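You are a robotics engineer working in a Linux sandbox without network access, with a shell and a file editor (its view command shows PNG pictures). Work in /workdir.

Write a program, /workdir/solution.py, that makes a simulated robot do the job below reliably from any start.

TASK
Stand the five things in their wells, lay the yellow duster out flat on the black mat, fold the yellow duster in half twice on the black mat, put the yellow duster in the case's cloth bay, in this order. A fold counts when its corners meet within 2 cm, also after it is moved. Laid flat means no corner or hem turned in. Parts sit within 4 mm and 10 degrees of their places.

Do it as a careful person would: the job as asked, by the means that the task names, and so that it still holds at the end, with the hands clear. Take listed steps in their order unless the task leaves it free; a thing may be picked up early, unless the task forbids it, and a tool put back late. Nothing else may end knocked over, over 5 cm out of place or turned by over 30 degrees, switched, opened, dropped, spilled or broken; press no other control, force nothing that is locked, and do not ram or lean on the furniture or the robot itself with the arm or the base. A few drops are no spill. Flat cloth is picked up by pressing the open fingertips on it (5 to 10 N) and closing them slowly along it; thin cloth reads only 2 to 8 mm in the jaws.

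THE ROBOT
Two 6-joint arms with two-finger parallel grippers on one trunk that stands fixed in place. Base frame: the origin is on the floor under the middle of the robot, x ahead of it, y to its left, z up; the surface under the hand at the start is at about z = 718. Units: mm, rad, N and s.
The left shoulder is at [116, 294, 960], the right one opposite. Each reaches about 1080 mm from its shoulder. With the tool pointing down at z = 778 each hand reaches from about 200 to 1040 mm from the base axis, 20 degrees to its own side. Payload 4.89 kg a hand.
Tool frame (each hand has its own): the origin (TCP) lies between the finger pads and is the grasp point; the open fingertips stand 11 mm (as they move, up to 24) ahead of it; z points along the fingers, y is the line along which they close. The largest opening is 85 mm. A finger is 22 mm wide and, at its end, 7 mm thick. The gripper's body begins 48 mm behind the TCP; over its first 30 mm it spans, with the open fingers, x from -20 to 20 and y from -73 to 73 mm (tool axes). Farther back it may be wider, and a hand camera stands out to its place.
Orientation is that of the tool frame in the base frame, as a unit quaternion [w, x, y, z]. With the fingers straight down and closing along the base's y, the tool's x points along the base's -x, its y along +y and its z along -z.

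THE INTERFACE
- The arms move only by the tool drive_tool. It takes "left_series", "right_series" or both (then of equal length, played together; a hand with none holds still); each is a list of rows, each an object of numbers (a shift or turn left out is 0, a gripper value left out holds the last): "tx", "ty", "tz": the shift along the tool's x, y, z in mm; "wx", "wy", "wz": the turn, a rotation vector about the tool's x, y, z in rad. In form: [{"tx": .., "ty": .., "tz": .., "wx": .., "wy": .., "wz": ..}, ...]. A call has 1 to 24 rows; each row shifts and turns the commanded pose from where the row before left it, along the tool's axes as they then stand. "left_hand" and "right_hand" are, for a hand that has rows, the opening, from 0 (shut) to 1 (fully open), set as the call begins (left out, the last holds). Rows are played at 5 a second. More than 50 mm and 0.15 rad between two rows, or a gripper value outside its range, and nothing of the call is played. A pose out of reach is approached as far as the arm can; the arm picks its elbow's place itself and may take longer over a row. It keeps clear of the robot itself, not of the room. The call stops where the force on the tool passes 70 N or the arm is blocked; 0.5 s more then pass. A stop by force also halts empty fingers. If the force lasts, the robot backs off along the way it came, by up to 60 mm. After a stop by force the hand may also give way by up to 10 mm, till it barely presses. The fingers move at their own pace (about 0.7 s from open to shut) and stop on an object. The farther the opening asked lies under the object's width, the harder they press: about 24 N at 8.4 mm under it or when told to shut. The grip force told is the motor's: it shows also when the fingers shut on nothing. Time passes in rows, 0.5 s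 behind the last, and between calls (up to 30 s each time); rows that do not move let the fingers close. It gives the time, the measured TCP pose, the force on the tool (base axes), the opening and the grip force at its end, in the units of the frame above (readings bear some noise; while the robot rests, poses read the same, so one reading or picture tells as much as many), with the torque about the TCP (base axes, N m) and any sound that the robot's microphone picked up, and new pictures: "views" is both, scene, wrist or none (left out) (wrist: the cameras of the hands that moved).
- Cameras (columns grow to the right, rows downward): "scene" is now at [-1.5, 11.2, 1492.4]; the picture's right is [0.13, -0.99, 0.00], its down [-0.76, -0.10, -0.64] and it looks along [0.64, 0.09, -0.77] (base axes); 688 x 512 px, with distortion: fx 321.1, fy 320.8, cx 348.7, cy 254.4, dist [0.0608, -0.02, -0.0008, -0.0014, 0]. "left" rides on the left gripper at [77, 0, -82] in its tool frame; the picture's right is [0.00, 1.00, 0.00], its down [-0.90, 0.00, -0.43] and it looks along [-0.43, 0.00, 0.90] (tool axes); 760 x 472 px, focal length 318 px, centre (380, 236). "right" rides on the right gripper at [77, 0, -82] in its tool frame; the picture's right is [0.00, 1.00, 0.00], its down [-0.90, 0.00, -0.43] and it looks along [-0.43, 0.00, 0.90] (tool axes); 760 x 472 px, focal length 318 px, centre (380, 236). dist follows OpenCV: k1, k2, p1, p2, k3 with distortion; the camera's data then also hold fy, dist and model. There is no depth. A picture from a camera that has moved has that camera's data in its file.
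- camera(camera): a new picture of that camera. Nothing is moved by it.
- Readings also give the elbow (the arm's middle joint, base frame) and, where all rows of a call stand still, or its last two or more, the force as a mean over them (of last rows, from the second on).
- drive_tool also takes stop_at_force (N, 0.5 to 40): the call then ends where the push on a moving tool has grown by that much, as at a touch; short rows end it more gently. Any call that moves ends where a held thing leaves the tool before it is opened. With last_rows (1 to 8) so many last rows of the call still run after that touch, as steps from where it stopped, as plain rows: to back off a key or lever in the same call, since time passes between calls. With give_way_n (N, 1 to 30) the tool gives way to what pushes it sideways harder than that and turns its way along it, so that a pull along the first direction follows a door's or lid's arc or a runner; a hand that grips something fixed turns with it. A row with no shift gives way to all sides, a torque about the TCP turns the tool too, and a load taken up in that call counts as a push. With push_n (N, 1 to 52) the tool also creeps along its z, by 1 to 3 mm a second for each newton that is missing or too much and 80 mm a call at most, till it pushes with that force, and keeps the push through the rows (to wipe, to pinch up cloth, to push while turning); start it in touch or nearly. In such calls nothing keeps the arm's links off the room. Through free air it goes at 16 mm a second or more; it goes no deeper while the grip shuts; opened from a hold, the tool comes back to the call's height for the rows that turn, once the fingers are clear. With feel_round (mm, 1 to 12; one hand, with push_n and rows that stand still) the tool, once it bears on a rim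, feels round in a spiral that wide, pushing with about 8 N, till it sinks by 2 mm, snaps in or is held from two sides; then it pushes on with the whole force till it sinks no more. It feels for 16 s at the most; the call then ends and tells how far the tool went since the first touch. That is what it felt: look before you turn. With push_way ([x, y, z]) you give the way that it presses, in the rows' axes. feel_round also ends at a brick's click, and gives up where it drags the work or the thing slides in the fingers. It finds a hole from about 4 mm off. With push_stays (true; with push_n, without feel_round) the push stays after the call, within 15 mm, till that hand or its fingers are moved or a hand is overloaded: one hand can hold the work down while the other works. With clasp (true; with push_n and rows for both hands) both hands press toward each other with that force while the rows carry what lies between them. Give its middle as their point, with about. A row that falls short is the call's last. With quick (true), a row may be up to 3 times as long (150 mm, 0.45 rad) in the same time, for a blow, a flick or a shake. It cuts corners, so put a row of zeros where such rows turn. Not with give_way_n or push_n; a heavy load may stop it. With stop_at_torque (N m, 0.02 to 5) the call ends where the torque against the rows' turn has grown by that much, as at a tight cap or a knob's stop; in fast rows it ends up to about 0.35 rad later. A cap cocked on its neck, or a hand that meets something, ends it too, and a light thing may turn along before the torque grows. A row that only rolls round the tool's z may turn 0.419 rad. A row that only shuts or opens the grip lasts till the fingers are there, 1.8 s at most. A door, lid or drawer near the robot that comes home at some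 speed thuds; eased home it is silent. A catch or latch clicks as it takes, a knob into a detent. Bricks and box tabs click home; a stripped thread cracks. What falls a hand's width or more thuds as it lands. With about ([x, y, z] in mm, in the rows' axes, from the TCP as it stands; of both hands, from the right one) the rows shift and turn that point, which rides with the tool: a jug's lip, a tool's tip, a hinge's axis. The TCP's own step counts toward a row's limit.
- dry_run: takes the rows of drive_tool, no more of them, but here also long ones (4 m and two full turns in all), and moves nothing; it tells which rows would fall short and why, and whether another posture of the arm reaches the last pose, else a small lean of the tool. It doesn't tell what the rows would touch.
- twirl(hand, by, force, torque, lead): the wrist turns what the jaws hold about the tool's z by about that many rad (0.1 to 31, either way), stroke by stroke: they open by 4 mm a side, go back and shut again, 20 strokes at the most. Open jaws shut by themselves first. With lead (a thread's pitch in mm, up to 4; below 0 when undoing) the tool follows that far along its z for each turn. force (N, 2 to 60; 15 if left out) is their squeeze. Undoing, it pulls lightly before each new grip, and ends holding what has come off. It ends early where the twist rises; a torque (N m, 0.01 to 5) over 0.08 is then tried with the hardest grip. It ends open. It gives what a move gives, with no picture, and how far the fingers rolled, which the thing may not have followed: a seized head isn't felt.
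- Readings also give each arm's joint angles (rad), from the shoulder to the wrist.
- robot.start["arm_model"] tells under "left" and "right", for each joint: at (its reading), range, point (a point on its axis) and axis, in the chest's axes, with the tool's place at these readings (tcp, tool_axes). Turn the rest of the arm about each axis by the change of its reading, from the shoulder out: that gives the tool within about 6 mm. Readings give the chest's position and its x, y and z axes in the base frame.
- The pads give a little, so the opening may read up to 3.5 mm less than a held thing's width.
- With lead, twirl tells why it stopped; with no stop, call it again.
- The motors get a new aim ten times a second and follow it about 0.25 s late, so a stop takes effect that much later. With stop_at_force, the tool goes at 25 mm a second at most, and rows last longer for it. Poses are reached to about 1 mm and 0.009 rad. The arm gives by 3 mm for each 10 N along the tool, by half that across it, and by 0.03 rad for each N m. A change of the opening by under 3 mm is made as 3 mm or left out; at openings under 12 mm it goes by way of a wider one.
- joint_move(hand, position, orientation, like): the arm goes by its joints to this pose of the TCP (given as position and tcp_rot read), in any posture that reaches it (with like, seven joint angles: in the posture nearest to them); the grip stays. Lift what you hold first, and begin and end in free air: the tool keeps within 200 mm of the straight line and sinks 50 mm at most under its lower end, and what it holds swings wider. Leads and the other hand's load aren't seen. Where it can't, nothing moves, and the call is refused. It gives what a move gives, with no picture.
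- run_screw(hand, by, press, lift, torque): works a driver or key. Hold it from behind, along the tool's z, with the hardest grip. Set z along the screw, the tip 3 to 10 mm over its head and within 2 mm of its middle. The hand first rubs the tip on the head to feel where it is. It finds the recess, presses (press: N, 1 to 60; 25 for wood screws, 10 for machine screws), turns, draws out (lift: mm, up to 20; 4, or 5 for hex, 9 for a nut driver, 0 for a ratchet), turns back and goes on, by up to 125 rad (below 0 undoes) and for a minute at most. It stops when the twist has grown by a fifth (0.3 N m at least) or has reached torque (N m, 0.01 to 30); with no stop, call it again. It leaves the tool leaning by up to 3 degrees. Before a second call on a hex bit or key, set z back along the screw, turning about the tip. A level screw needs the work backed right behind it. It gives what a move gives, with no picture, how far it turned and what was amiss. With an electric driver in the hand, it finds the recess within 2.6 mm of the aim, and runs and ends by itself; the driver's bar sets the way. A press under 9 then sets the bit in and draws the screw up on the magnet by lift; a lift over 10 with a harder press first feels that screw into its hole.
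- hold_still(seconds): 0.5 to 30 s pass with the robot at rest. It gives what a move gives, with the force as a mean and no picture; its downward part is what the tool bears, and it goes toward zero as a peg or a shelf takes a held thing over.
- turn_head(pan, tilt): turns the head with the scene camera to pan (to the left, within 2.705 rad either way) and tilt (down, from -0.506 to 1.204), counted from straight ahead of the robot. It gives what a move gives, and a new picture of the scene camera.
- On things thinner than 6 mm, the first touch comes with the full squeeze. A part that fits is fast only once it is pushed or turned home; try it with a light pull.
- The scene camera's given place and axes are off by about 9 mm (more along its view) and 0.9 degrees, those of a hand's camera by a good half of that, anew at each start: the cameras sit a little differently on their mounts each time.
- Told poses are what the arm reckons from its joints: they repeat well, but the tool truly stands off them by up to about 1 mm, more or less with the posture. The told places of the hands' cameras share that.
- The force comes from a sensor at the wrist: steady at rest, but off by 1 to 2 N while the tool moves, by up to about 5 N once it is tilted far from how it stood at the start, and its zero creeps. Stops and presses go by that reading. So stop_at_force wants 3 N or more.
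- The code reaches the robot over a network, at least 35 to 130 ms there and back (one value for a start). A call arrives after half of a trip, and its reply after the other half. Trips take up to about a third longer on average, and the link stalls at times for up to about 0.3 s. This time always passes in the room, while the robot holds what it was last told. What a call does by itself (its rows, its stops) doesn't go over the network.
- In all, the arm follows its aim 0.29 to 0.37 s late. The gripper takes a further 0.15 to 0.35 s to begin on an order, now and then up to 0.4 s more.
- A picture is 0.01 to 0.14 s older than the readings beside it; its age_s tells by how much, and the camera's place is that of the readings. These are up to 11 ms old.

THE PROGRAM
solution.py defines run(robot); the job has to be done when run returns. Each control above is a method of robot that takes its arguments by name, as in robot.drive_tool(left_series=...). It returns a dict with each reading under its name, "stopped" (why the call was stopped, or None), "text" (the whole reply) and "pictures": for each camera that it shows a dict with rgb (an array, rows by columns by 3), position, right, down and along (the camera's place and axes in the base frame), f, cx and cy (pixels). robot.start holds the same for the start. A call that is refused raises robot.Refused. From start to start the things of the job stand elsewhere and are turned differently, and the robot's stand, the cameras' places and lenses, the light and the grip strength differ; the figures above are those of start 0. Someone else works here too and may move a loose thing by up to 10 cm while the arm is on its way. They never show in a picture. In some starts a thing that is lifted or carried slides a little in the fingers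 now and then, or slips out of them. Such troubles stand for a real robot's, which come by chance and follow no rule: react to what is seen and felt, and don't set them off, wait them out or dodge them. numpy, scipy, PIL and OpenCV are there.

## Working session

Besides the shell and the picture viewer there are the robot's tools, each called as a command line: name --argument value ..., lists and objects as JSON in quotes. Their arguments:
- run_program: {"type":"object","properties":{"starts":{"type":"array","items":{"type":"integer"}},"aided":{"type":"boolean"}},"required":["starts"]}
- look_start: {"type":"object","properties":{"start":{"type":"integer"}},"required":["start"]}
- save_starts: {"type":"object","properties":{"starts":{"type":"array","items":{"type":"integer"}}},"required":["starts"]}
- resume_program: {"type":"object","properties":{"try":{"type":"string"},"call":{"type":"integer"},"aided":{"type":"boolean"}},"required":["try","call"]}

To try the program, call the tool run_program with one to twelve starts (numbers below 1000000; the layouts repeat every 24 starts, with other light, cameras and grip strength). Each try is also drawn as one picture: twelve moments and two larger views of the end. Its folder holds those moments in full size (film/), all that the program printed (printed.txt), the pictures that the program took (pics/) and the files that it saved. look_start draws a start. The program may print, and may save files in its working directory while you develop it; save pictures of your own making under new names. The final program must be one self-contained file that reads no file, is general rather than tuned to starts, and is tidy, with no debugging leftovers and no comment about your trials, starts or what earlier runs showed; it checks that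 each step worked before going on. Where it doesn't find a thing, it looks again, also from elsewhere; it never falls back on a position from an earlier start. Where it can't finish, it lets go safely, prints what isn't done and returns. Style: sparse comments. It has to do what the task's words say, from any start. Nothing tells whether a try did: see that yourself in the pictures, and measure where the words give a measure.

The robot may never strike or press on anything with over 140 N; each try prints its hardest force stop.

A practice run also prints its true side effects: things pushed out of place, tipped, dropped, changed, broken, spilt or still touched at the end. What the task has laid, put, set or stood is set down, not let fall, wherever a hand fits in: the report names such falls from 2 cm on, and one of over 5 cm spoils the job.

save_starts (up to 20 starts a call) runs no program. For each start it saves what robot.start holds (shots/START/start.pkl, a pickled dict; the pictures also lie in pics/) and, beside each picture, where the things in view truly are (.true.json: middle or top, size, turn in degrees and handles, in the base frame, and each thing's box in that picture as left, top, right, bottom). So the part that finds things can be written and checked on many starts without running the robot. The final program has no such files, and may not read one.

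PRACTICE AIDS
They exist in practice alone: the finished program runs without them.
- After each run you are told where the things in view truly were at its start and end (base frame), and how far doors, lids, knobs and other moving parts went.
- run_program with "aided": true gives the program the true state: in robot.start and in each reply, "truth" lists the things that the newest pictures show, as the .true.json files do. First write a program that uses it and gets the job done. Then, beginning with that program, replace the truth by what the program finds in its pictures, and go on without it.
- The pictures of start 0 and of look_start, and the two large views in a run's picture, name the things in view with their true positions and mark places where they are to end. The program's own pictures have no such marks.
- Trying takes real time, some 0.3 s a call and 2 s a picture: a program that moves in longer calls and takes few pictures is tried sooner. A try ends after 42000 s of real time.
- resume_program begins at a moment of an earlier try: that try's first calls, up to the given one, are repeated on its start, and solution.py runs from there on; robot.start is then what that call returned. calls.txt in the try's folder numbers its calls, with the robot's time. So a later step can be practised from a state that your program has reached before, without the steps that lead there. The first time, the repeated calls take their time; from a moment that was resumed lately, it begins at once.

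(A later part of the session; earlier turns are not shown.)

```bash
cd /workdir && cat src/a_base.py src/b_view.py
```

```text
"""Packs the guitar care case: five things into their wells, then the duster, flattened and folded twice."""
import collections
import contextlib
import functools
import itertools

import cv2
import numpy as np
from scipy import ndimage, optimize
from scipy.spatial.transform import Rotation

HANDS = ("left", "right")
UP = np.array([0.0, 0.0, 1.0])
LENS = np.array([77.0, 0.0, -82.0])
ROW, STILL = ("tx", "ty", "tz", "wx", "wy", "wz"), {"tx": 0.0}


class Trouble(Exception):
    """A step that could not be carried out."""


# ---------------------------------------------------------------- geometry

def unit(v):
    v = np.asarray(v, float)
    return v / max(np.linalg.norm(v), 1e-9)


def length(v):
    return np.linalg.norm(v, axis=-1)


def turn(rotvec):
    return cv2.Rodrigues(np.array(rotvec, float))[0]


def rotvec(matrix):
    return Rotation.from_matrix(matrix).as_rotvec()


def heading(angle):
    return np.array([np.cos(angle), np.sin(angle), 0.0])


def bearing(v):
    return np.arctan2(v[1], v[0])


def wrap(angle, period=2 * np.pi):
    return (angle + period / 2) % period - period / 2


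def at_height(p, z):
    return np.array([p[0], p[1], z], float)


def tool_axes(along, closing):
    z = unit(along)
    y = unit(closing - z * (closing @ z))
    return np.column_stack([np.cross(y, z), y, z])


def compose(a, b):
    """Poses are pairs of a place and axes; this is b, given in the frame of a."""
    return a[0] + a[1] @ b[0], a[1] @ b[1]


def inverse(a):
    return -a[1].T @ a[0], a[1].T


def facing(yaw, lean=0.0):
    """Fingers down and leaning toward yaw, with the camera behind them."""
    return turn(UP * yaw) @ turn([0, np.pi - lean, 0])


# ---------------------------------------------------------------- arms

class Chain:
    """Kinematic model of one arm."""
    JOINTS = [0, 1, 3, 4, 5, 6]

    def __init__(self, model, chest):
        self.zero = np.array(model["at"])[self.JOINTS]
        self.range = np.array(model["range"])[self.JOINTS]
        self.points = np.array(model["point"])[self.JOINTS] + chest
        self.axes = np.array([unit(a) for a in np.array(model["axis"])[self.JOINTS]])
        self.skews = [np.cross(np.eye(3), a) for a in self.axes]
        self.tcp = np.array(model["tcp"]) + chest
        self.tool = Rotation.from_matrix(np.array(model["tool_axes"]).T).as_matrix()
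        self.base = self.points[0]
        lateral, out = self.axes[1], np.cross(self.axes[1], UP)
        wrist = self.points[4] + self.axes[4] * ((self.points[5] - self.points[4]) @ self.axes[4])
        self.upper, self.fore = [length(np.cross(v, lateral)) for v in np.diff(self.points[1:4], axis=0)]
        self.link, self.hand = length(wrist - self.points[4]), length(self.tcp - wrist)
        self.side = (wrist - self.base) @ lateral
        self.signs = np.sign([self.axes[0][2], 1, 1, 1, self.axes[4] @ out, self.axes[5][2]])
        self.zero_posture = self.posture(self.tcp, self.tool)

    def forward(self, q):
        rot, shift, points = np.eye(3), np.zeros(3), []
        for point, skew, angle in zip(self.points, self.skews, q - self.zero):
            points.append(rot @ point + shift)
            rot = rot @ (np.eye(3) + np.sin(angle) * skew + (1 - np.cos(angle)) * skew @ skew)
            shift = points[-1] - rot @ point
        return rot @ self.tcp + shift, rot @ self.tool, np.array(points)

    def solve(self, p, rot, margin=0.1):
        """Elbow-up joint angles for a pose, or None."""
        angles = self.posture(p, rot)
        if angles is None:
            return None
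        q = self.zero + (angles - self.zero_posture) * self.signs
        q[5] = wrap(q[5])
        return q if np.all((q > self.range[:, 0] + margin) & (q < self.range[:, 1] - margin)) else None

    def posture(self, p, rot):
        wrist = p - rot[:, 2] * self.hand - self.base
        span = length(wrist[:2])
        if span < abs(self.side) + 60:
            return None
        yaw = bearing(wrist) - np.arcsin(self.side / span)
        local = np.array([heading(yaw), heading(yaw + np.pi / 2), UP])
        wrist, (x, _, z) = local @ wrist, (local @ rot).T
        if abs(z[1]) > 0.95:
            return None
        link = unit([-z[2], 0, z[0]])
        out, _, high = wrist - link * self.link
        cosine = (out ** 2 + high ** 2 - self.upper ** 2 - self.fore ** 2) / (2 * self.upper * self.fore)
        if abs(cosine) > 1:
            return None
        elbow = np.arccos(cosine)
        rise = np.arctan2(high, out) + np.arctan2(self.fore * np.sin(elbow), self.upper + self.fore * cosine)
        roll = np.arctan2(-link @ (local @ rot[:, 1]), -link @ x)
        return np.array([yaw, -rise, elbow, np.arctan2(link[2], link[0]) - rise + elbow, np.arcsin(z[1]), roll])


class Body:
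    """The robot, with its latest readings and straight-line moves."""

    def __init__(self, robot):
        self.robot = robot
        self.reading = robot.start
        chest = np.array(robot.start["chest position"])
        self.chain = {h: Chain(robot.start["arm_model"][h], chest) for h in HANDS}

    def pose(self, hand):
        w, x, y, z = self.reading[hand + "_tcp_rot"]
        return np.array(self.reading[hand + "_position"]), Rotation.from_quat([x, y, z, w]).as_matrix()

    def joints(self, hand):
        return np.array(self.reading[hand + "_joint angles"])[Chain.JOINTS]

    def width(self, hand):
        return self.reading[hand + "_width"]

    def drive(self, **arguments):
        self.reading = self.robot.drive_tool(**arguments)
        return self.reading["stopped"]

    def follow(self, paths, step=45.0, swing=0.14, grip=None, **options):
        """Takes each hand through its poses, all in time with each other. Returns why it stopped early, if so."""
        rows, aims = {h: [] for h in paths}, {h: [] for h in paths}
        last = {h: self.pose(h) for h in paths}
        for goals in zip(*paths.values()):
            legs = {h: (p - last[h][0], rotvec(last[h][1].T @ rot)) for h, (p, rot) in zip(paths, goals)}
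            count = int(max(max(length(s) / step, length(w) / swing) for s, w in legs.values())) + 1
            for h, (shift, spin) in legs.items():
                for i in range(count):
                    local = (last[h][1] @ turn(spin * i / count)).T @ shift
                    values = np.concatenate([local, spin]) / count
                    rows[h].append(dict(zip(ROW, values.tolist())))
                    aims[h].append(last[h][0] + shift * (i + 1) / count)
            last = dict(zip(paths, goals))
        openings = {h + "_hand": float(np.clip(mm / 85, 0, 1)) for h, mm in (grip or {}).items()}
        for first in range(0, len(next(iter(rows.values()))), 24):
            stopped = self.drive(**{h + "_series": r[first:first + 24] for h, r in rows.items()}, **openings, **options)
            if stopped:
                return stopped
            if any(length(self.pose(h)[0] - aims[h][first:first + 24][-1]) > 15 for h in paths):
                return "an arm fell short"
            openings = {}
        return None

    def move(self, hand, p, rot=None, grip=None, **options):
        rot = self.pose(hand)[1] if rot is None else rot
        return self.follow({hand: [(p, rot)]}, grip=None if grip is None else {hand: grip}, **options)

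    def jaws(self, openings, rows=1, **options):
        series = {h + "_series": [STILL] * rows for h in openings}
        return self.drive(**series, **{h + "_hand": float(np.clip(mm / 85, 0, 1)) for h, mm in openings.items()},
                          **options)


# ---------------------------------------------------------------- pictures

class View:
    """One picture. mount is the camera's small shift and turn from its told place; tool is its hand's pose."""

    def __init__(self, picture, mount=np.zeros(6), tool=None, opening=85.0):
        self.rgb = np.asarray(picture["rgb"])
        self.told_place = np.array(picture["position"], float)
        self.told_axes = np.column_stack([picture["right"], picture["down"], picture["along"]])
        self.focal = np.array([picture["f"], picture.get("fy", picture["f"])])
        self.centre = np.array([picture["cx"], picture["cy"]]) - 0.5
        self.dist = picture.get("dist")
        self.tool, self.opening = tool, opening
        self.smooth = cv2.GaussianBlur(self.rgb.astype(np.float32), (0, 0), 0.8)
        self.grey = self.smooth.mean(axis=2)
        self.remount(mount)

    def remount(self, mount):
        self.mount = mount
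        self.place = self.told_place + self.told_axes @ mount[:3]
        self.axes = self.told_axes @ turn(mount[3:])
        self.__dict__.pop("clear", None)

    def clear(self):
        """The part of the picture that the hand doesn't hide."""
        clear = np.pad(np.ones(np.array(self.grey.shape) - 4, bool), 2)
        half, tip = self.opening / 2, tip_reach(self.opening)
        sections = [(12, half - 0.5, half + 8.5, tip + 0.5), (12, half - 0.5, half + 14, tip - 8),
                    (12, half - 0.5, half + 18, tip - 36), (20, half - 1, half + 34, tip - 50), (20, 0, 75, -75)]
        for (first, second), side in itertools.product(zip(sections, sections[1:]), (-1, 1) if self.tool else ()):
            corners = [(x, side * y, z) for w, *ys, z in (first, second) for x in (-w, w) for y in ys]
            clear &= ~self.shadow(self.tool[0] + corners @ self.tool[1].T)
        if self.tool:
            clear[int(self.project(self.tool[0] + self.tool[1] @ [38, 0, -61])[1]):] = False
        return clear

    def shadow(self, points):
        """The part of the picture that a convex body with these corners covers."""
        mask = np.zeros(self.grey.shape, np.uint8)
        cv2.fillConvexPoly(mask, cv2.convexHull(np.int32(np.clip(self.project(points), -3e3, 3e3).round())), 1)
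        return mask > 0

    def project(self, points):
        local = (np.asarray(points) - self.place) @ self.axes
        flat = local[..., :2] / np.maximum(local[..., 2:], 1e-3)
        if self.dist is not None:
            k1, k2, p1, p2, k3 = self.dist
            x, y = np.clip(flat[..., 0], -9, 9), np.clip(flat[..., 1], -9, 9)
            r2 = np.minimum(x * x + y * y, 2.0)
            gain = 1 + r2 * (k1 + r2 * (k2 + r2 * k3))
            flat = np.stack([x * gain + 2 * p1 * x * y + p2 * (r2 + 2 * x * x),
                             y * gain + 2 * p2 * x * y + p1 * (r2 + 2 * y * y)], axis=-1)
        return flat * self.focal + self.centre

    def scale(self, point):
        """Pixels per mm at a point."""
        return self.focal[0] / max((point - self.place) @ self.axes[:, 2], 60)

    def rays(self, pixels):
        flat = (np.asarray(pixels, float) - self.centre) / self.focal
        return np.concatenate([flat, np.ones_like(flat[..., :1])], axis=-1) @ self.axes.T

    def on_level(self, pixels, z):
        rays = self.rays(pixels)
        return self.place + rays * (z - self.place[2]) / np.minimum(rays[..., 2:], -1e-3)

    def sample(self, image, points):
        """Values of an image of this view at points of the room; 0 outside the picture."""
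        pixels = np.clip(self.project(points), -9, 9999).astype(np.float32)
        grid = pixels.reshape(-1, pixels.shape[-2], 2)
        values = cv2.remap(np.asarray(image, np.float32), grid, None, cv2.INTER_LINEAR)
        return values.reshape(pixels.shape[:-1] + image.shape[2:])


class Frame:
    """A level frame on the table."""

    def __init__(self, origin, yaw):
        self.origin, self.yaw = np.asarray(origin, float), yaw
        self.axes = turn(UP * yaw)

    def to_room(self, local):
        return self.origin + np.asarray(local, float) @ self.axes.T

    def to_local(self, points):
        return (np.asarray(points) - self.origin) @ self.axes

    def beyond(self, local):
        """A frame that is given in this one."""
        return Frame(self.to_room(local.origin), self.yaw + local.yaw)

    def grid(self, xs, ys, z=0.0):
        x, y = np.meshgrid(xs, ys)
        return self.to_room(np.stack([x, y, np.full(x.shape, z)], axis=-1))


def find_edges(view, points, outward, along, reach, usable, image=None, least=3.0):
    """Looks along each outward direction for a dark-to-light edge. Gives pixels, their normals and which were found."""
    image = view.grey if image is None else image
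    pixels = view.project(points)
    ahead = view.project(points + outward) - pixels
    tangents = view.project(points + along) - pixels
    normals = tangents[:, ::-1] * [1, -1] / np.maximum(length(tangents), 1e-9)[:, None]
    normals *= np.sign(np.sum(normals * ahead, axis=1))[:, None]
    steps = np.arange(-reach - 1, reach + 1.01, 0.25)
    lines = np.clip(pixels[:, None] + steps[:, None] * normals[:, None], -9, 9999).astype(np.float32)
    profile = cv2.remap(image, lines, None, cv2.INTER_CUBIC)
    slope = ndimage.gaussian_filter1d(profile, 2.5, axis=1, order=1, mode="nearest") * 4
    best = slope.argmax(axis=1)
    seen = cv2.remap(usable.astype(np.uint8), lines, None, cv2.INTER_NEAREST).all(axis=1)
    found = seen & (slope.max(axis=1) > least) & (np.abs(steps[best]) < reach)
    return pixels + steps[best][:, None] * normals, normals, found
```

```bash
cd /workdir && cat src/c_space.py src/f_job.py
```

```text
# ---------------------------------------------------------------- the bench

# Sizes in the bench frame: origin on the table under the cloth bay's middle, x toward the mat, y toward the back.
MAT, MAT_HALF = np.array([365.6, -31.6, 0.0]), 210.0
BOARD_TOP, BAY_FLOOR, WELL_FLOOR, FOAM_TOP = 12.0, 17.0, 24.0, 42.5
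RIM, RIM_HALF = (-68.5, 0.2, 44.5, (374.4, 223.3)), 0.9
TABLE = (-604, 588, -278, 620, -60, 0)
BOARD = (-280, 140, -239, 121, 0, BOARD_TOP)
CASE = (-258, 121, -115, 115, 0, BAY_FLOOR)
BAY = (-113, 113, -109, 109)
WALLS = [(-258, -113, -115, 115, 0, 44), (113, 121, -115, 115, 0, 44),
         (-113, 113, -115, -109, 0, 44), (-113, 113, 109, 115, 0, 44)]
POST = [(283, 451, 375, 580, 0, 1500), (290, 446, 338, 375, 450, 680), (451, 478, 382, 538, 300, 530)]
DESK = [(-1200, -215, -1200, -298, -60, 48), (-1200, -330, -1200, -300, 0, 110)]
TRUNK = [(-300, 150, -400, 400, 0, 810), (-300, 75, -130, 130, 0, 1600), (0, 176, 234, 354, 0, 1000),
         (0, 176, -354, -234, 0, 1000)]
WELLS = {"tin": (-215.4, -12.3, 52.8), "tuner": (-184.3, -78.1, 43.1, 25.1), "slide": (-144.6, -12.1, 24.9),
         "oil": (-147.8, 64.9, 29.7), "cleaner": (-217.8, 64.7, 38.8)}


def inside(points, box, grow=0.0):
    x, y = points[..., 0], points[..., 1]
    return (x > box[0] - grow) & (x < box[1] + grow) & (y > box[2] - grow) & (y < box[3] + grow)


def on_mat(points, grow=0.0):
    return np.abs(points - MAT)[..., :2].max(axis=-1) < MAT_HALF + grow


def tip_reach(opening):
    """How far the fingertips stand ahead of the TCP."""
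    return np.sqrt(57.15 ** 2 - (opening / 2 - 5) ** 2) - 33


def hand_balls(opening):
    """The hand as balls (x, y, z, radius) in the tool frame."""
    half, tip = opening / 2, tip_reach(opening)
    finger = [(x, half + 3.7, tip - back, 3.7) for x in (-8, 0, 8) for back in (3, 11, 19, 27)]
    finger += [(x, y, z, r) for x in (-7, 7) for y, z, r in (
        (half + 8, tip - 38, 8), (half + 18, tip - 56, 13), (half * 0.6 + 38, -50 - half / 2, 13), (52, -85, 17),
        (15, -68, 15))]
    finger = np.array(finger)
    return np.vstack([finger, finger * [1, -1, 1, 1], [(0, 0, z, 43) for z in (-110, -150, -195, -242)],
                      [(80, 0, -93, 31), (50, 0, -110, 22)]])


def placed(balls, p, rot):
    return np.column_stack([p + balls[:, :3] @ rot.T, balls[:, 3]])


def arm_balls(chain, q):
    p, rot, points = chain.forward(q)
    across, out = unit(points[1] - points[0]), unit(p - rot[:, 2] * chain.hand - points[4])
    shoulder, elbow = points[0] + across * 148, points[2] + across * 141
    links = [(points[0], shoulder, 3, 62), (shoulder, elbow, 9, 66), (elbow, points[2], 3, 57),
             (points[2], points[3], 9, 42), (points[3] - across * 20, points[4], 5, 44),
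             (points[4] - out * 10, points[4] + out * 110, 4, 44)]
    return np.vstack([np.column_stack([np.linspace(a, b, n), np.full(n, r)]) for a, b, n, r in links])


def gap_between(these, those):
    return (length(these[:, None, :3] - those[:, :3]) - these[:, 3:] - those[:, 3]).min()


class Obstacles:
    """Boxes and cylinders, each given as (middle, axes, half sizes, whether round)."""

    def __init__(self, solids):
        self.middles, self.axes, self.halves, self.round = (np.array(part) for part in zip(*solids))

    def gap(self, balls):
        local = np.abs((balls[None, :, :3] - self.middles[:, None]) @ self.axes)
        local[self.round, :, 0] = length(local[self.round, :, :2])
        local[self.round, :, 1] = -1e3
        beyond = local - self.halves[:, None]
        return (length(np.maximum(beyond, 0)) + np.minimum(beyond.max(axis=2), 0) - balls[:, 3]).min()


def block(frame, box):
    low, high = np.array(box[::2], float), np.array(box[1::2], float)
    return frame.to_room((low + high) / 2), frame.axes, (high - low) / 2, False


def own_gap(*arms):
    """The room that arms have beyond what the robot keeps between its parts."""
    balls = np.vstack(arms)
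    trunk = Obstacles([block(Frame([0, 0, 0], 0.0), box) for box in TRUNK])
    return min(trunk.gap(balls[balls[:, 3] < 50]) - 25, gap_between(*arms) - 38 if len(arms) > 1 else np.inf)


def sketch(points, slant, level):
    """Rough colours of the bench, seen along slant at points that lie at the given level."""
    table, foam = (points + slant / slant[2] * (z - level) for z in (0, FOAM_TOP))
    colours = np.empty(points.shape, np.float32)
    colours[:] = 180, 175, 170
    colours[on_mat(table)] = 85, 75, 72
    colours[inside(table, BOARD)] = 170, 125, 95
    colours[inside(foam, CASE) | inside((foam + 2 * table) / 3, CASE)] = 120, 50, 50
    colours[inside(foam, CASE, -6)] = 135, 120, 122
    colours[inside(foam, BAY)] = 90, 82, 80
    for x, y, *size in WELLS.values():
        offset = np.abs(foam[..., :2] - [x, y]) / np.array(size) * 2
        colours[(length(offset) if len(size) == 1 else offset.max(axis=-1)) < 1] = 50
    return colours


def match_sketch(view, guess, middle, half, level, span, yaws, step):
    """Slides and turns a part of the sketch over a picture. Gives the best likeness and its bench frame."""
    ticks = np.arange(-int(np.hypot(*half) / step), int(np.hypot(*half) / step) + 1) * step
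    field = np.arange(-int(span / step) - len(ticks) // 2, int(span / step) + len(ticks) // 2 + 1) * step
    ground = Frame(guess.to_room([*middle, 0]), 0.0)
    points = ground.grid(field, field, level)
    seen = view.sample(view.clear, points) > 0.5
    picture = np.clip(view.sample(view.smooth, points), 50, 180)
    picture[~seen] = picture[seen].mean(axis=0) if seen.any() else 0
    best = (0.0, guess)
    for yaw in guess.yaw + yaws:
        local = Frame([*middle, 0], -yaw).grid(ticks, ticks)
        used = np.all(np.abs(local[..., :2] - middle) < half, axis=-1) & ~on_mat(local, -70)
        pattern = sketch(local, (view.place - guess.origin) @ turn(UP * yaw), level)
        pattern = (pattern - pattern[used].mean(axis=0)) * used[..., None]
        weights = used.astype(np.float32)
        spread = cv2.matchTemplate((picture ** 2).sum(axis=2), weights, cv2.TM_CCORR) - sum(
            cv2.matchTemplate(c, weights, cv2.TM_CCORR) ** 2 for c in cv2.split(picture)) / used.sum()
        likeness = cv2.matchTemplate(picture, pattern, cv2.TM_CCORR) / np.sqrt(
            np.maximum(spread, 100 * used.sum()) * (pattern ** 2).sum())
        _, score, _, spot = cv2.minMaxLoc(likeness)
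        if score > best[0]:
            centre = ground.to_room([*field[np.array(spot) + len(ticks) // 2], 0])
            best = (score, Frame(centre - turn(UP * yaw) @ [*middle, 0], yaw))
    return best


def box_outline(x, y, z, size, count):
    along = np.linspace(-0.38, 0.38, count)[:, None]
    sides = [np.array(side) for side in ((1, 0, 0), (-1, 0, 0), (0, 1, 0), (0, -1, 0))]
    return (np.vstack([[x, y, z] + (s / 2 + along * np.cross(UP, s)) * [*size, 0] for s in sides]),
            np.repeat(sides, count, axis=0))


def well_rims(names):
    rims = []
    ring = np.array([heading(a) for a in np.linspace(0, 2 * np.pi, 32, endpoint=False)])
    for x, y, *size in (WELLS[name] for name in names):
        rims.append(([x, y, FOAM_TOP] + ring * size[0] / 2, ring) if len(size) == 1
                    else box_outline(x, y, FOAM_TOP, size, 8))
    return [np.vstack(part) for part in zip(*rims)]


def finger_edges(view):
    """Points, outward directions and tangents of the outline of the open finger pads."""
    edges = [((11, y, 7.5), (0, 0, 1), (0, 1, 0)) for y in np.linspace(44.5, 47.8, 6)]
    edges += [((-11, 42.9, z), (0, -1, 0), (0, 0, 1)) for z in np.linspace(-20, 5, 12)]
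    edges += [((11, 49.1, z), (0, 1, 0), (0, 0, 1)) for z in np.linspace(2, 6, 4)]
    points, outward, along = np.vstack([edges, np.multiply(edges, [1, -1, 1])]).transpose(1, 0, 2) @ view.tool[1].T
    return points + view.tool[0], outward, along


def spot_fingers(view, steady):
    """Points on the pads' outline, and the pixels at which they stand out most from the background."""
    points, outward, _ = finger_edges(view)
    ticks = np.arange(-16, 16.1, 1.25)
    shifts = np.array(list(itertools.product(ticks, ticks, ticks * 1.4))) @ view.axes.T
    outer, inner = (view.sample(steady, points + outward * side + shifts[:, None]) for side in (1.2, -1.2))
    return points, view.project(points + shifts[np.minimum(outer - inner, 40).sum(axis=1).argmax()])


def calibrate(sightings, bench, fixed=False):
    """Fits a camera's mount, and the bench frame unless it is fixed, to the edges of wells, mat and fingers.

    sightings pairs each view with where the bench roughly seems to be in it, and the middle of what it shows.
    """
    scale = np.array([1, 1, 1, 1e-3, 1e-3, 1e-3])
    marks, outward = (np.vstack(part) for part in zip(well_rims(WELLS), box_outline(*MAT, [2 * MAT_HALF] * 2, 14)))
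    views = [view for view, _, _ in sightings]
    steady = np.mean([np.minimum(view.grey, 140) for view in views], axis=0)

    def applied(x):
        for view in views:
            view.remount(x[:6] * scale)
        return bench if fixed else Frame(bench.origin + x[6:9], bench.yaw + x[9] * 1e-3)

    def rough_errors(x):
        frame = applied(x)
        errors = [view.project(frame.to_room(points)) - pixels for view, points, pixels in rough]
        return np.append(np.vstack(errors + [views[0].project(pad_points) - pad_pixels]), x * ([0.2] * 6 + [0.01] * 4))

    def edge_errors(x):
        points = applied(x).to_room(marks)
        return np.concatenate([np.sum((view.project(points if own is None else own) - pixels) * normals, axis=1)[found]
                               for view, own, pixels, normals, found in edges] + [x / 20])

    x = np.zeros(10)
    applied(x)
    rough = [(view, points, view.project(seeming.to_room(points))) for view, seeming, middle in sightings
             for points in [box_outline(*middle, (200, 200), 2)[0]]]
    pad_points, pad_pixels = spot_fingers(views[0], steady)
    x = optimize.least_squares(rough_errors, x, loss="soft_l1", f_scale=2).x
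    for reach in (7, 4, 2):
        frame = applied(x)
        sides = outward @ frame.axes.T
        edges = [(view, None, *find_edges(view, frame.to_room(marks), sides, np.cross(UP, sides), reach, view.clear))
                 for view in views]
        edges += [(view, pads[0], *find_edges(view, *pads, reach, steady >= 0, steady, 8))
                  for view in views for pads in [finger_edges(view)]]
        fit = optimize.least_squares(edge_errors, x, loss="soft_l1" if reach > 4 else "cauchy", f_scale=reach / 4)
        x = fit.x
    if np.sum(np.abs(fit.fun) < 1) < 30 * len(views):
        raise Trouble("the pictures of the bench don't agree")
    return x[:6] * scale, applied(x)


def fit_case(case, sights, wells, reaches, with_rim=True):
    """Shifts and turns the case's frame onto the edges of empty wells and of its red rim.

    sights pairs each view with its usable part. Also gives the share of the edges that fit.
    """
    def varied(x):
        return Frame(pivot + [x[0], x[1], 0] + turn(UP * x[2] / 300) @ (case.origin - pivot), case.yaw + x[2] / 300)

    def errors(x):
        return np.concatenate([np.sum((view.project(varied(x).to_room(local)) - pixels) * normals, axis=1)[found]
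                               for view, local, pixels, normals, found in edges] + [x * [0.3, 0.3, stiffness]])

    def marks(view):
        if wells:
            yield *well_rims(wells), view.grey
        if with_rim:
            points, outward = box_outline(*RIM, 30)
            outward = outward * np.sign(np.sum((points - case.to_local(view.place)) * outward, axis=1))[:, None]
            logs = np.log(view.smooth + 12)
            yield points + outward * RIM_HALF, outward, 100 * (logs[..., 1] - logs[..., 0])

    pivot, stiffness = (case.origin, 0.3) if with_rim else (case.to_room(well_rims(wells)[0].mean(axis=0)), 10)
    x = np.zeros(3)
    for reach in reaches:
        frame = varied(x)
        edges = [(view, local, *find_edges(view, frame.to_room(local), sides, np.cross(UP, sides),
                                           max(2, reach * view.scale(pivot)), usable, image))
                 for view, usable in sights for local, outward, image in marks(view)
                 for sides in [outward @ frame.axes.T]]
        fit = optimize.least_squares(errors, x, loss="soft_l1" if reach > 3 else "cauchy", f_scale=max(0.7, reach / 4))
        x = fit.x
    return varied(x), np.sum(np.abs(fit.fun) < 1.5) / (len(fit.fun) + 10)


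def settle_on_mat(view, bench):
    """Corrects the small error of one picture's pose by the mat's border."""
    marks, outward = box_outline(*MAT, [2 * MAT_HALF] * 2, 30)
    marks, outward = bench.to_room(marks), outward @ bench.axes.T

    def errors(x):
        view.remount(mount + x * [1, 1, 1, 3e-3, 3e-3, 3e-3])
        return np.append(np.sum((view.project(marks) - pixels) * normals, axis=1)[found], x * 0.5)

    x, clear, mount = np.zeros(6), view.clear, view.mount
    for reach in (5, 2):
        pixels, normals, found = find_edges(view, marks, outward, np.cross(UP, outward), reach, clear, least=10)
        x = optimize.least_squares(errors, x, loss="soft_l1", f_scale=0.5).x
        errors(x)


# ---------------------------------------------------------------- moving and looking

OVERVIEWS = [((-70, -160, 30), 400, np.pi / 2), ((-20, -180, 30), 340, np.pi / 2 + 0.65, 0.15),
             ((-160, -170, 30), 340, np.pi / 2 - 0.7, 0.15)]
DETOURS = np.mgrid[290:720:70, -560:561:70, 840:1200:85].reshape(3, -1).T


class Worker(Body):
    """The robot at the bench: finds it, looks about and moves clear of what stands there."""

    def __init__(self, robot):
        super().__init__(robot)
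        self.mount = {hand: np.zeros(6) for hand in HANDS}
        self.bench = self.case = self.home = self.white = self.hand = self.idle = None
        self.things = {}

    def look(self, camera):
        picture = self.robot.camera(camera=camera)["pictures"][camera]
        if camera == "scene":
            return View(picture)
        return View(picture, self.mount[camera], self.pose(camera), self.width(camera))

    def obstacles(self, things=None, case=None):
        solids = [block(self.bench, box) for box in [TABLE, BOARD] + POST + DESK]
        solids += [block(case or self.case or self.bench, box) for box in [CASE] + WALLS]
        return Obstacles(solids + [thing.solid() for thing in (self.things.values() if things is None else things)])

    def clearance(self, points, grow=0.0):
        """How high points are over the table, the board or the case."""
        on_bench, on_case = self.bench.to_local(points), self.case.to_local(points)
        level = np.where(inside(on_bench, TABLE), 0.0, -200.0)
        level[inside(on_bench, BOARD, grow)] = BOARD_TOP
        for box in [CASE] + WALLS:
            level[inside(on_case, box, grow)] = box[5]
        return on_bench[..., 2] - level

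    def balls(self, hand, p, rot, q, local):
        return np.vstack([placed(local, p, rot), arm_balls(self.chain[hand], q)])

    def leg(self, hand, start, goal, bend=0, straight=True):
        """Poses from start to goal, turning so that no joint passes its end, and bent toward the shoulder."""
        chain, way = self.chain[hand], [start]
        first, last = (chain.solve(*end, margin=-0.05) for end in (start, goal))
        if first is not None and last is not None:
            count = int(max(np.abs(last - first).max() / 0.12, (length(goal[0] - start[0]) + bend) / 35)) + 2
            for share in np.linspace(0, 1, count)[1:-1]:
                p, rot = chain.forward(first + (last - first) * share)[:2]
                p = start[0] + (goal[0] - start[0]) * share if straight else p
                way.append((p + unit(at_height(chain.base - p, 0)) * bend * np.sin(np.pi * share), rot))
        return way + [goal]

    def ways(self, hand, start, goal):
        """Ways between two poses: the low and straight ones first, detours last."""
        for bend, rise, straight in itertools.product((0, 80, 170), (None, 0, 40, 90, 160, 240), (True, False)):
            level = max(start[0][2], goal[0][2]) + (rise or 0)
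            ends = [start, goal] if rise is None else [(at_height(p, level), rot) for p, rot in (start, goal)]
            yield self.leg(hand, *ends, bend, straight) + [goal]
        direct = self.leg(hand, start, goal)
        for p in sorted(DETOURS, key=lambda p: length(p - start[0]) + length(p - goal[0]))[:150]:
            for _, rot in (direct[len(direct) // 2], start, goal):
                yield self.leg(hand, start, (p, rot)) + self.leg(hand, (p, rot), goal)

    def travel(self, hand, p, rot, grip=None, load=None, **options):
        """Goes to a pose through free air. load gives balls for what the hand carries."""
        chain, other = self.chain[hand], HANDS[hand == "left"]
        local = np.vstack([hand_balls(self.width(hand)), hand_balls(self.width(hand) if grip is None else grip)]
                          + ([] if load is None else [load]))
        obstacles = self.obstacles()
        idle = self.balls(other, *self.pose(other), self.joints(other), hand_balls(self.width(other)))

        def gap(pose):
            q = chain.solve(*pose, margin=-0.05)
            if q is None:
                return -np.inf
            balls = self.balls(hand, *pose, q, local)
            return min(obstacles.gap(balls), gap_between(balls, idle) - 20)

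        if gap(self.pose(hand)) == -np.inf:
            self.move(hand, self.pose(hand)[0] + unit(chain.base + UP * 100 - self.pose(hand)[0]) * 40)
        start = self.pose(hand)
        ends, gaps = np.array([start[0], p]), np.array([max(gap(start), -40), max(gap((p, rot)), 0)])
        for margin in (20, 6):
            for way in self.ways(hand, start, (p, rot)):
                if all(gap(pose) > min(margin, *(gaps - 2 + length(ends - pose[0]) * np.where(gaps < 0, 0.7, 0.1)))
                       for pose in way):
                    way = [b for a, b in zip([start] + way, way)
                           if length(a[0] - b[0]) > 0.05 or not np.allclose(a[1], b[1], atol=1e-3)] or way[-1:]
                    return self.follow({hand: way}, grip=None if grip is None else {hand: grip}, **options)
        raise Trouble(f"there is no free way for the {hand} hand")

    def vantage(self, hand, target, distance, yaw, lean=0.0):
        """A pose within reach, as near as may be to the one asked, from which the hand's camera sees the target."""
        chain, obstacles = self.chain[hand], self.obstacles()
        outward = unit(at_height(target - chain.base, 0))
        for farther, tip in itertools.product((0, 50, 110), np.arange(0, 0.9, 0.08)):
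            rot = turn(np.cross(outward, UP) * tip) @ facing(yaw, lean)
            p = target - rot @ (LENS + unit([-0.36, 0, 0.93]) * (distance + farther))
            q = chain.solve(p, rot, margin=0.25)
            if q is not None and obstacles.gap(self.balls(hand, p, rot, q, hand_balls(85))) > 25:
                return p, rot
        return None

    def look_from(self, hand, target, distance, yaw, lean=0.0):
        """Pictures of a place on the bench: one, or none where the hand can't get there."""
        pose = self.vantage(hand, self.bench.to_room(target), distance, self.bench.yaw + yaw, lean)
        with contextlib.suppress(Trouble):
            if pose and not self.travel(hand, *pose, grip=85):
                self.jaws({hand: 85})
                return [self.look(hand)]
        return []

    def rest(self, hand):
        """A pose that keeps a hand out of the way: out to its side, or drawn in if the post stands there."""
        chain = self.chain[hand]
        poses = [(np.array([x, np.sign(chain.base[1]) * y, 1080]), facing(0.0))
                 for x, y in ((480, 560), (420, 300), (285, 260))]
        swept = np.vstack([self.balls(hand, *pose, chain.solve(*pose), hand_balls(85)) for pose in poses])
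        return poses[0 if self.obstacles().gap(swept) > 20 else -1]

    def park(self, hand):
        self.travel(hand, *self.rest(hand))

    def find_bench(self):
        view = View(self.robot.start["pictures"]["scene"])
        guess = Frame([750, 0, 721], 0.0)
        for pan in (0.0, -0.5, 0.5, None):
            score, self.bench = match_sketch(view, guess, (130, -20), (465, 245), 0, 600,
                                             np.radians(np.arange(0, 360, 4)), 12)
            if score > 0.52:
                self.bench = match_sketch(view, self.bench, (130, -20), (465, 245), 0, 20,
                                          np.radians(np.arange(-4, 4.1)), 4)[1]
                return
            if pan is not None:
                self.reading = self.robot.turn_head(pan=pan, tilt=0.87)
                view = self.look("scene")
        raise Trouble("the case and the mat are not to be seen")

    def survey(self):
        """Finds the bench exactly, and with it how the working hand's camera sits. Returns the pictures taken."""
        self.find_bench()
        wells = self.bench.to_room([-180, 0, 0])
        self.hand, self.idle = sorted(HANDS, key=lambda h: length(wells - self.chain[h].base))
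        with contextlib.suppress(Trouble):
            self.park(self.idle)
        sightings = []
        for place in [OVERVIEWS[0], (MAT, 430, np.pi / 2), OVERVIEWS[1], ((-185, -5, 43), 200, 2.4), OVERVIEWS[2]]:
            middle, half = (MAT, (235, 235)) if place[0] is MAT else ((-110, 0, FOAM_TOP), (175, 140))
            for view in self.look_from(self.hand, *place):
                score, seeming = match_sketch(view, self.bench, middle[:2], half, middle[2], 40 if sightings else 80,
                                              np.radians(np.arange(-4, 4.1)), 2.5)
                if score > 0.4:
                    self.bench = self.bench if sightings else seeming
                    sightings.append((view, seeming, middle))
        if len(sightings) < 3:
            raise Trouble("the case is not to be seen from close by")
        self.mount[self.hand], self.bench = calibrate(sightings, self.bench)
        self.case = self.bench
        views = [view for view, _, _ in sightings]
        table = self.bench.grid(np.arange(-250, 100, 10), np.arange(190, 260, 10))
        self.white = np.median(np.vstack([v.sample(v.smooth, table)[v.sample(v.clear, table) > 0.5] for v in views]), 0)
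        return views
```

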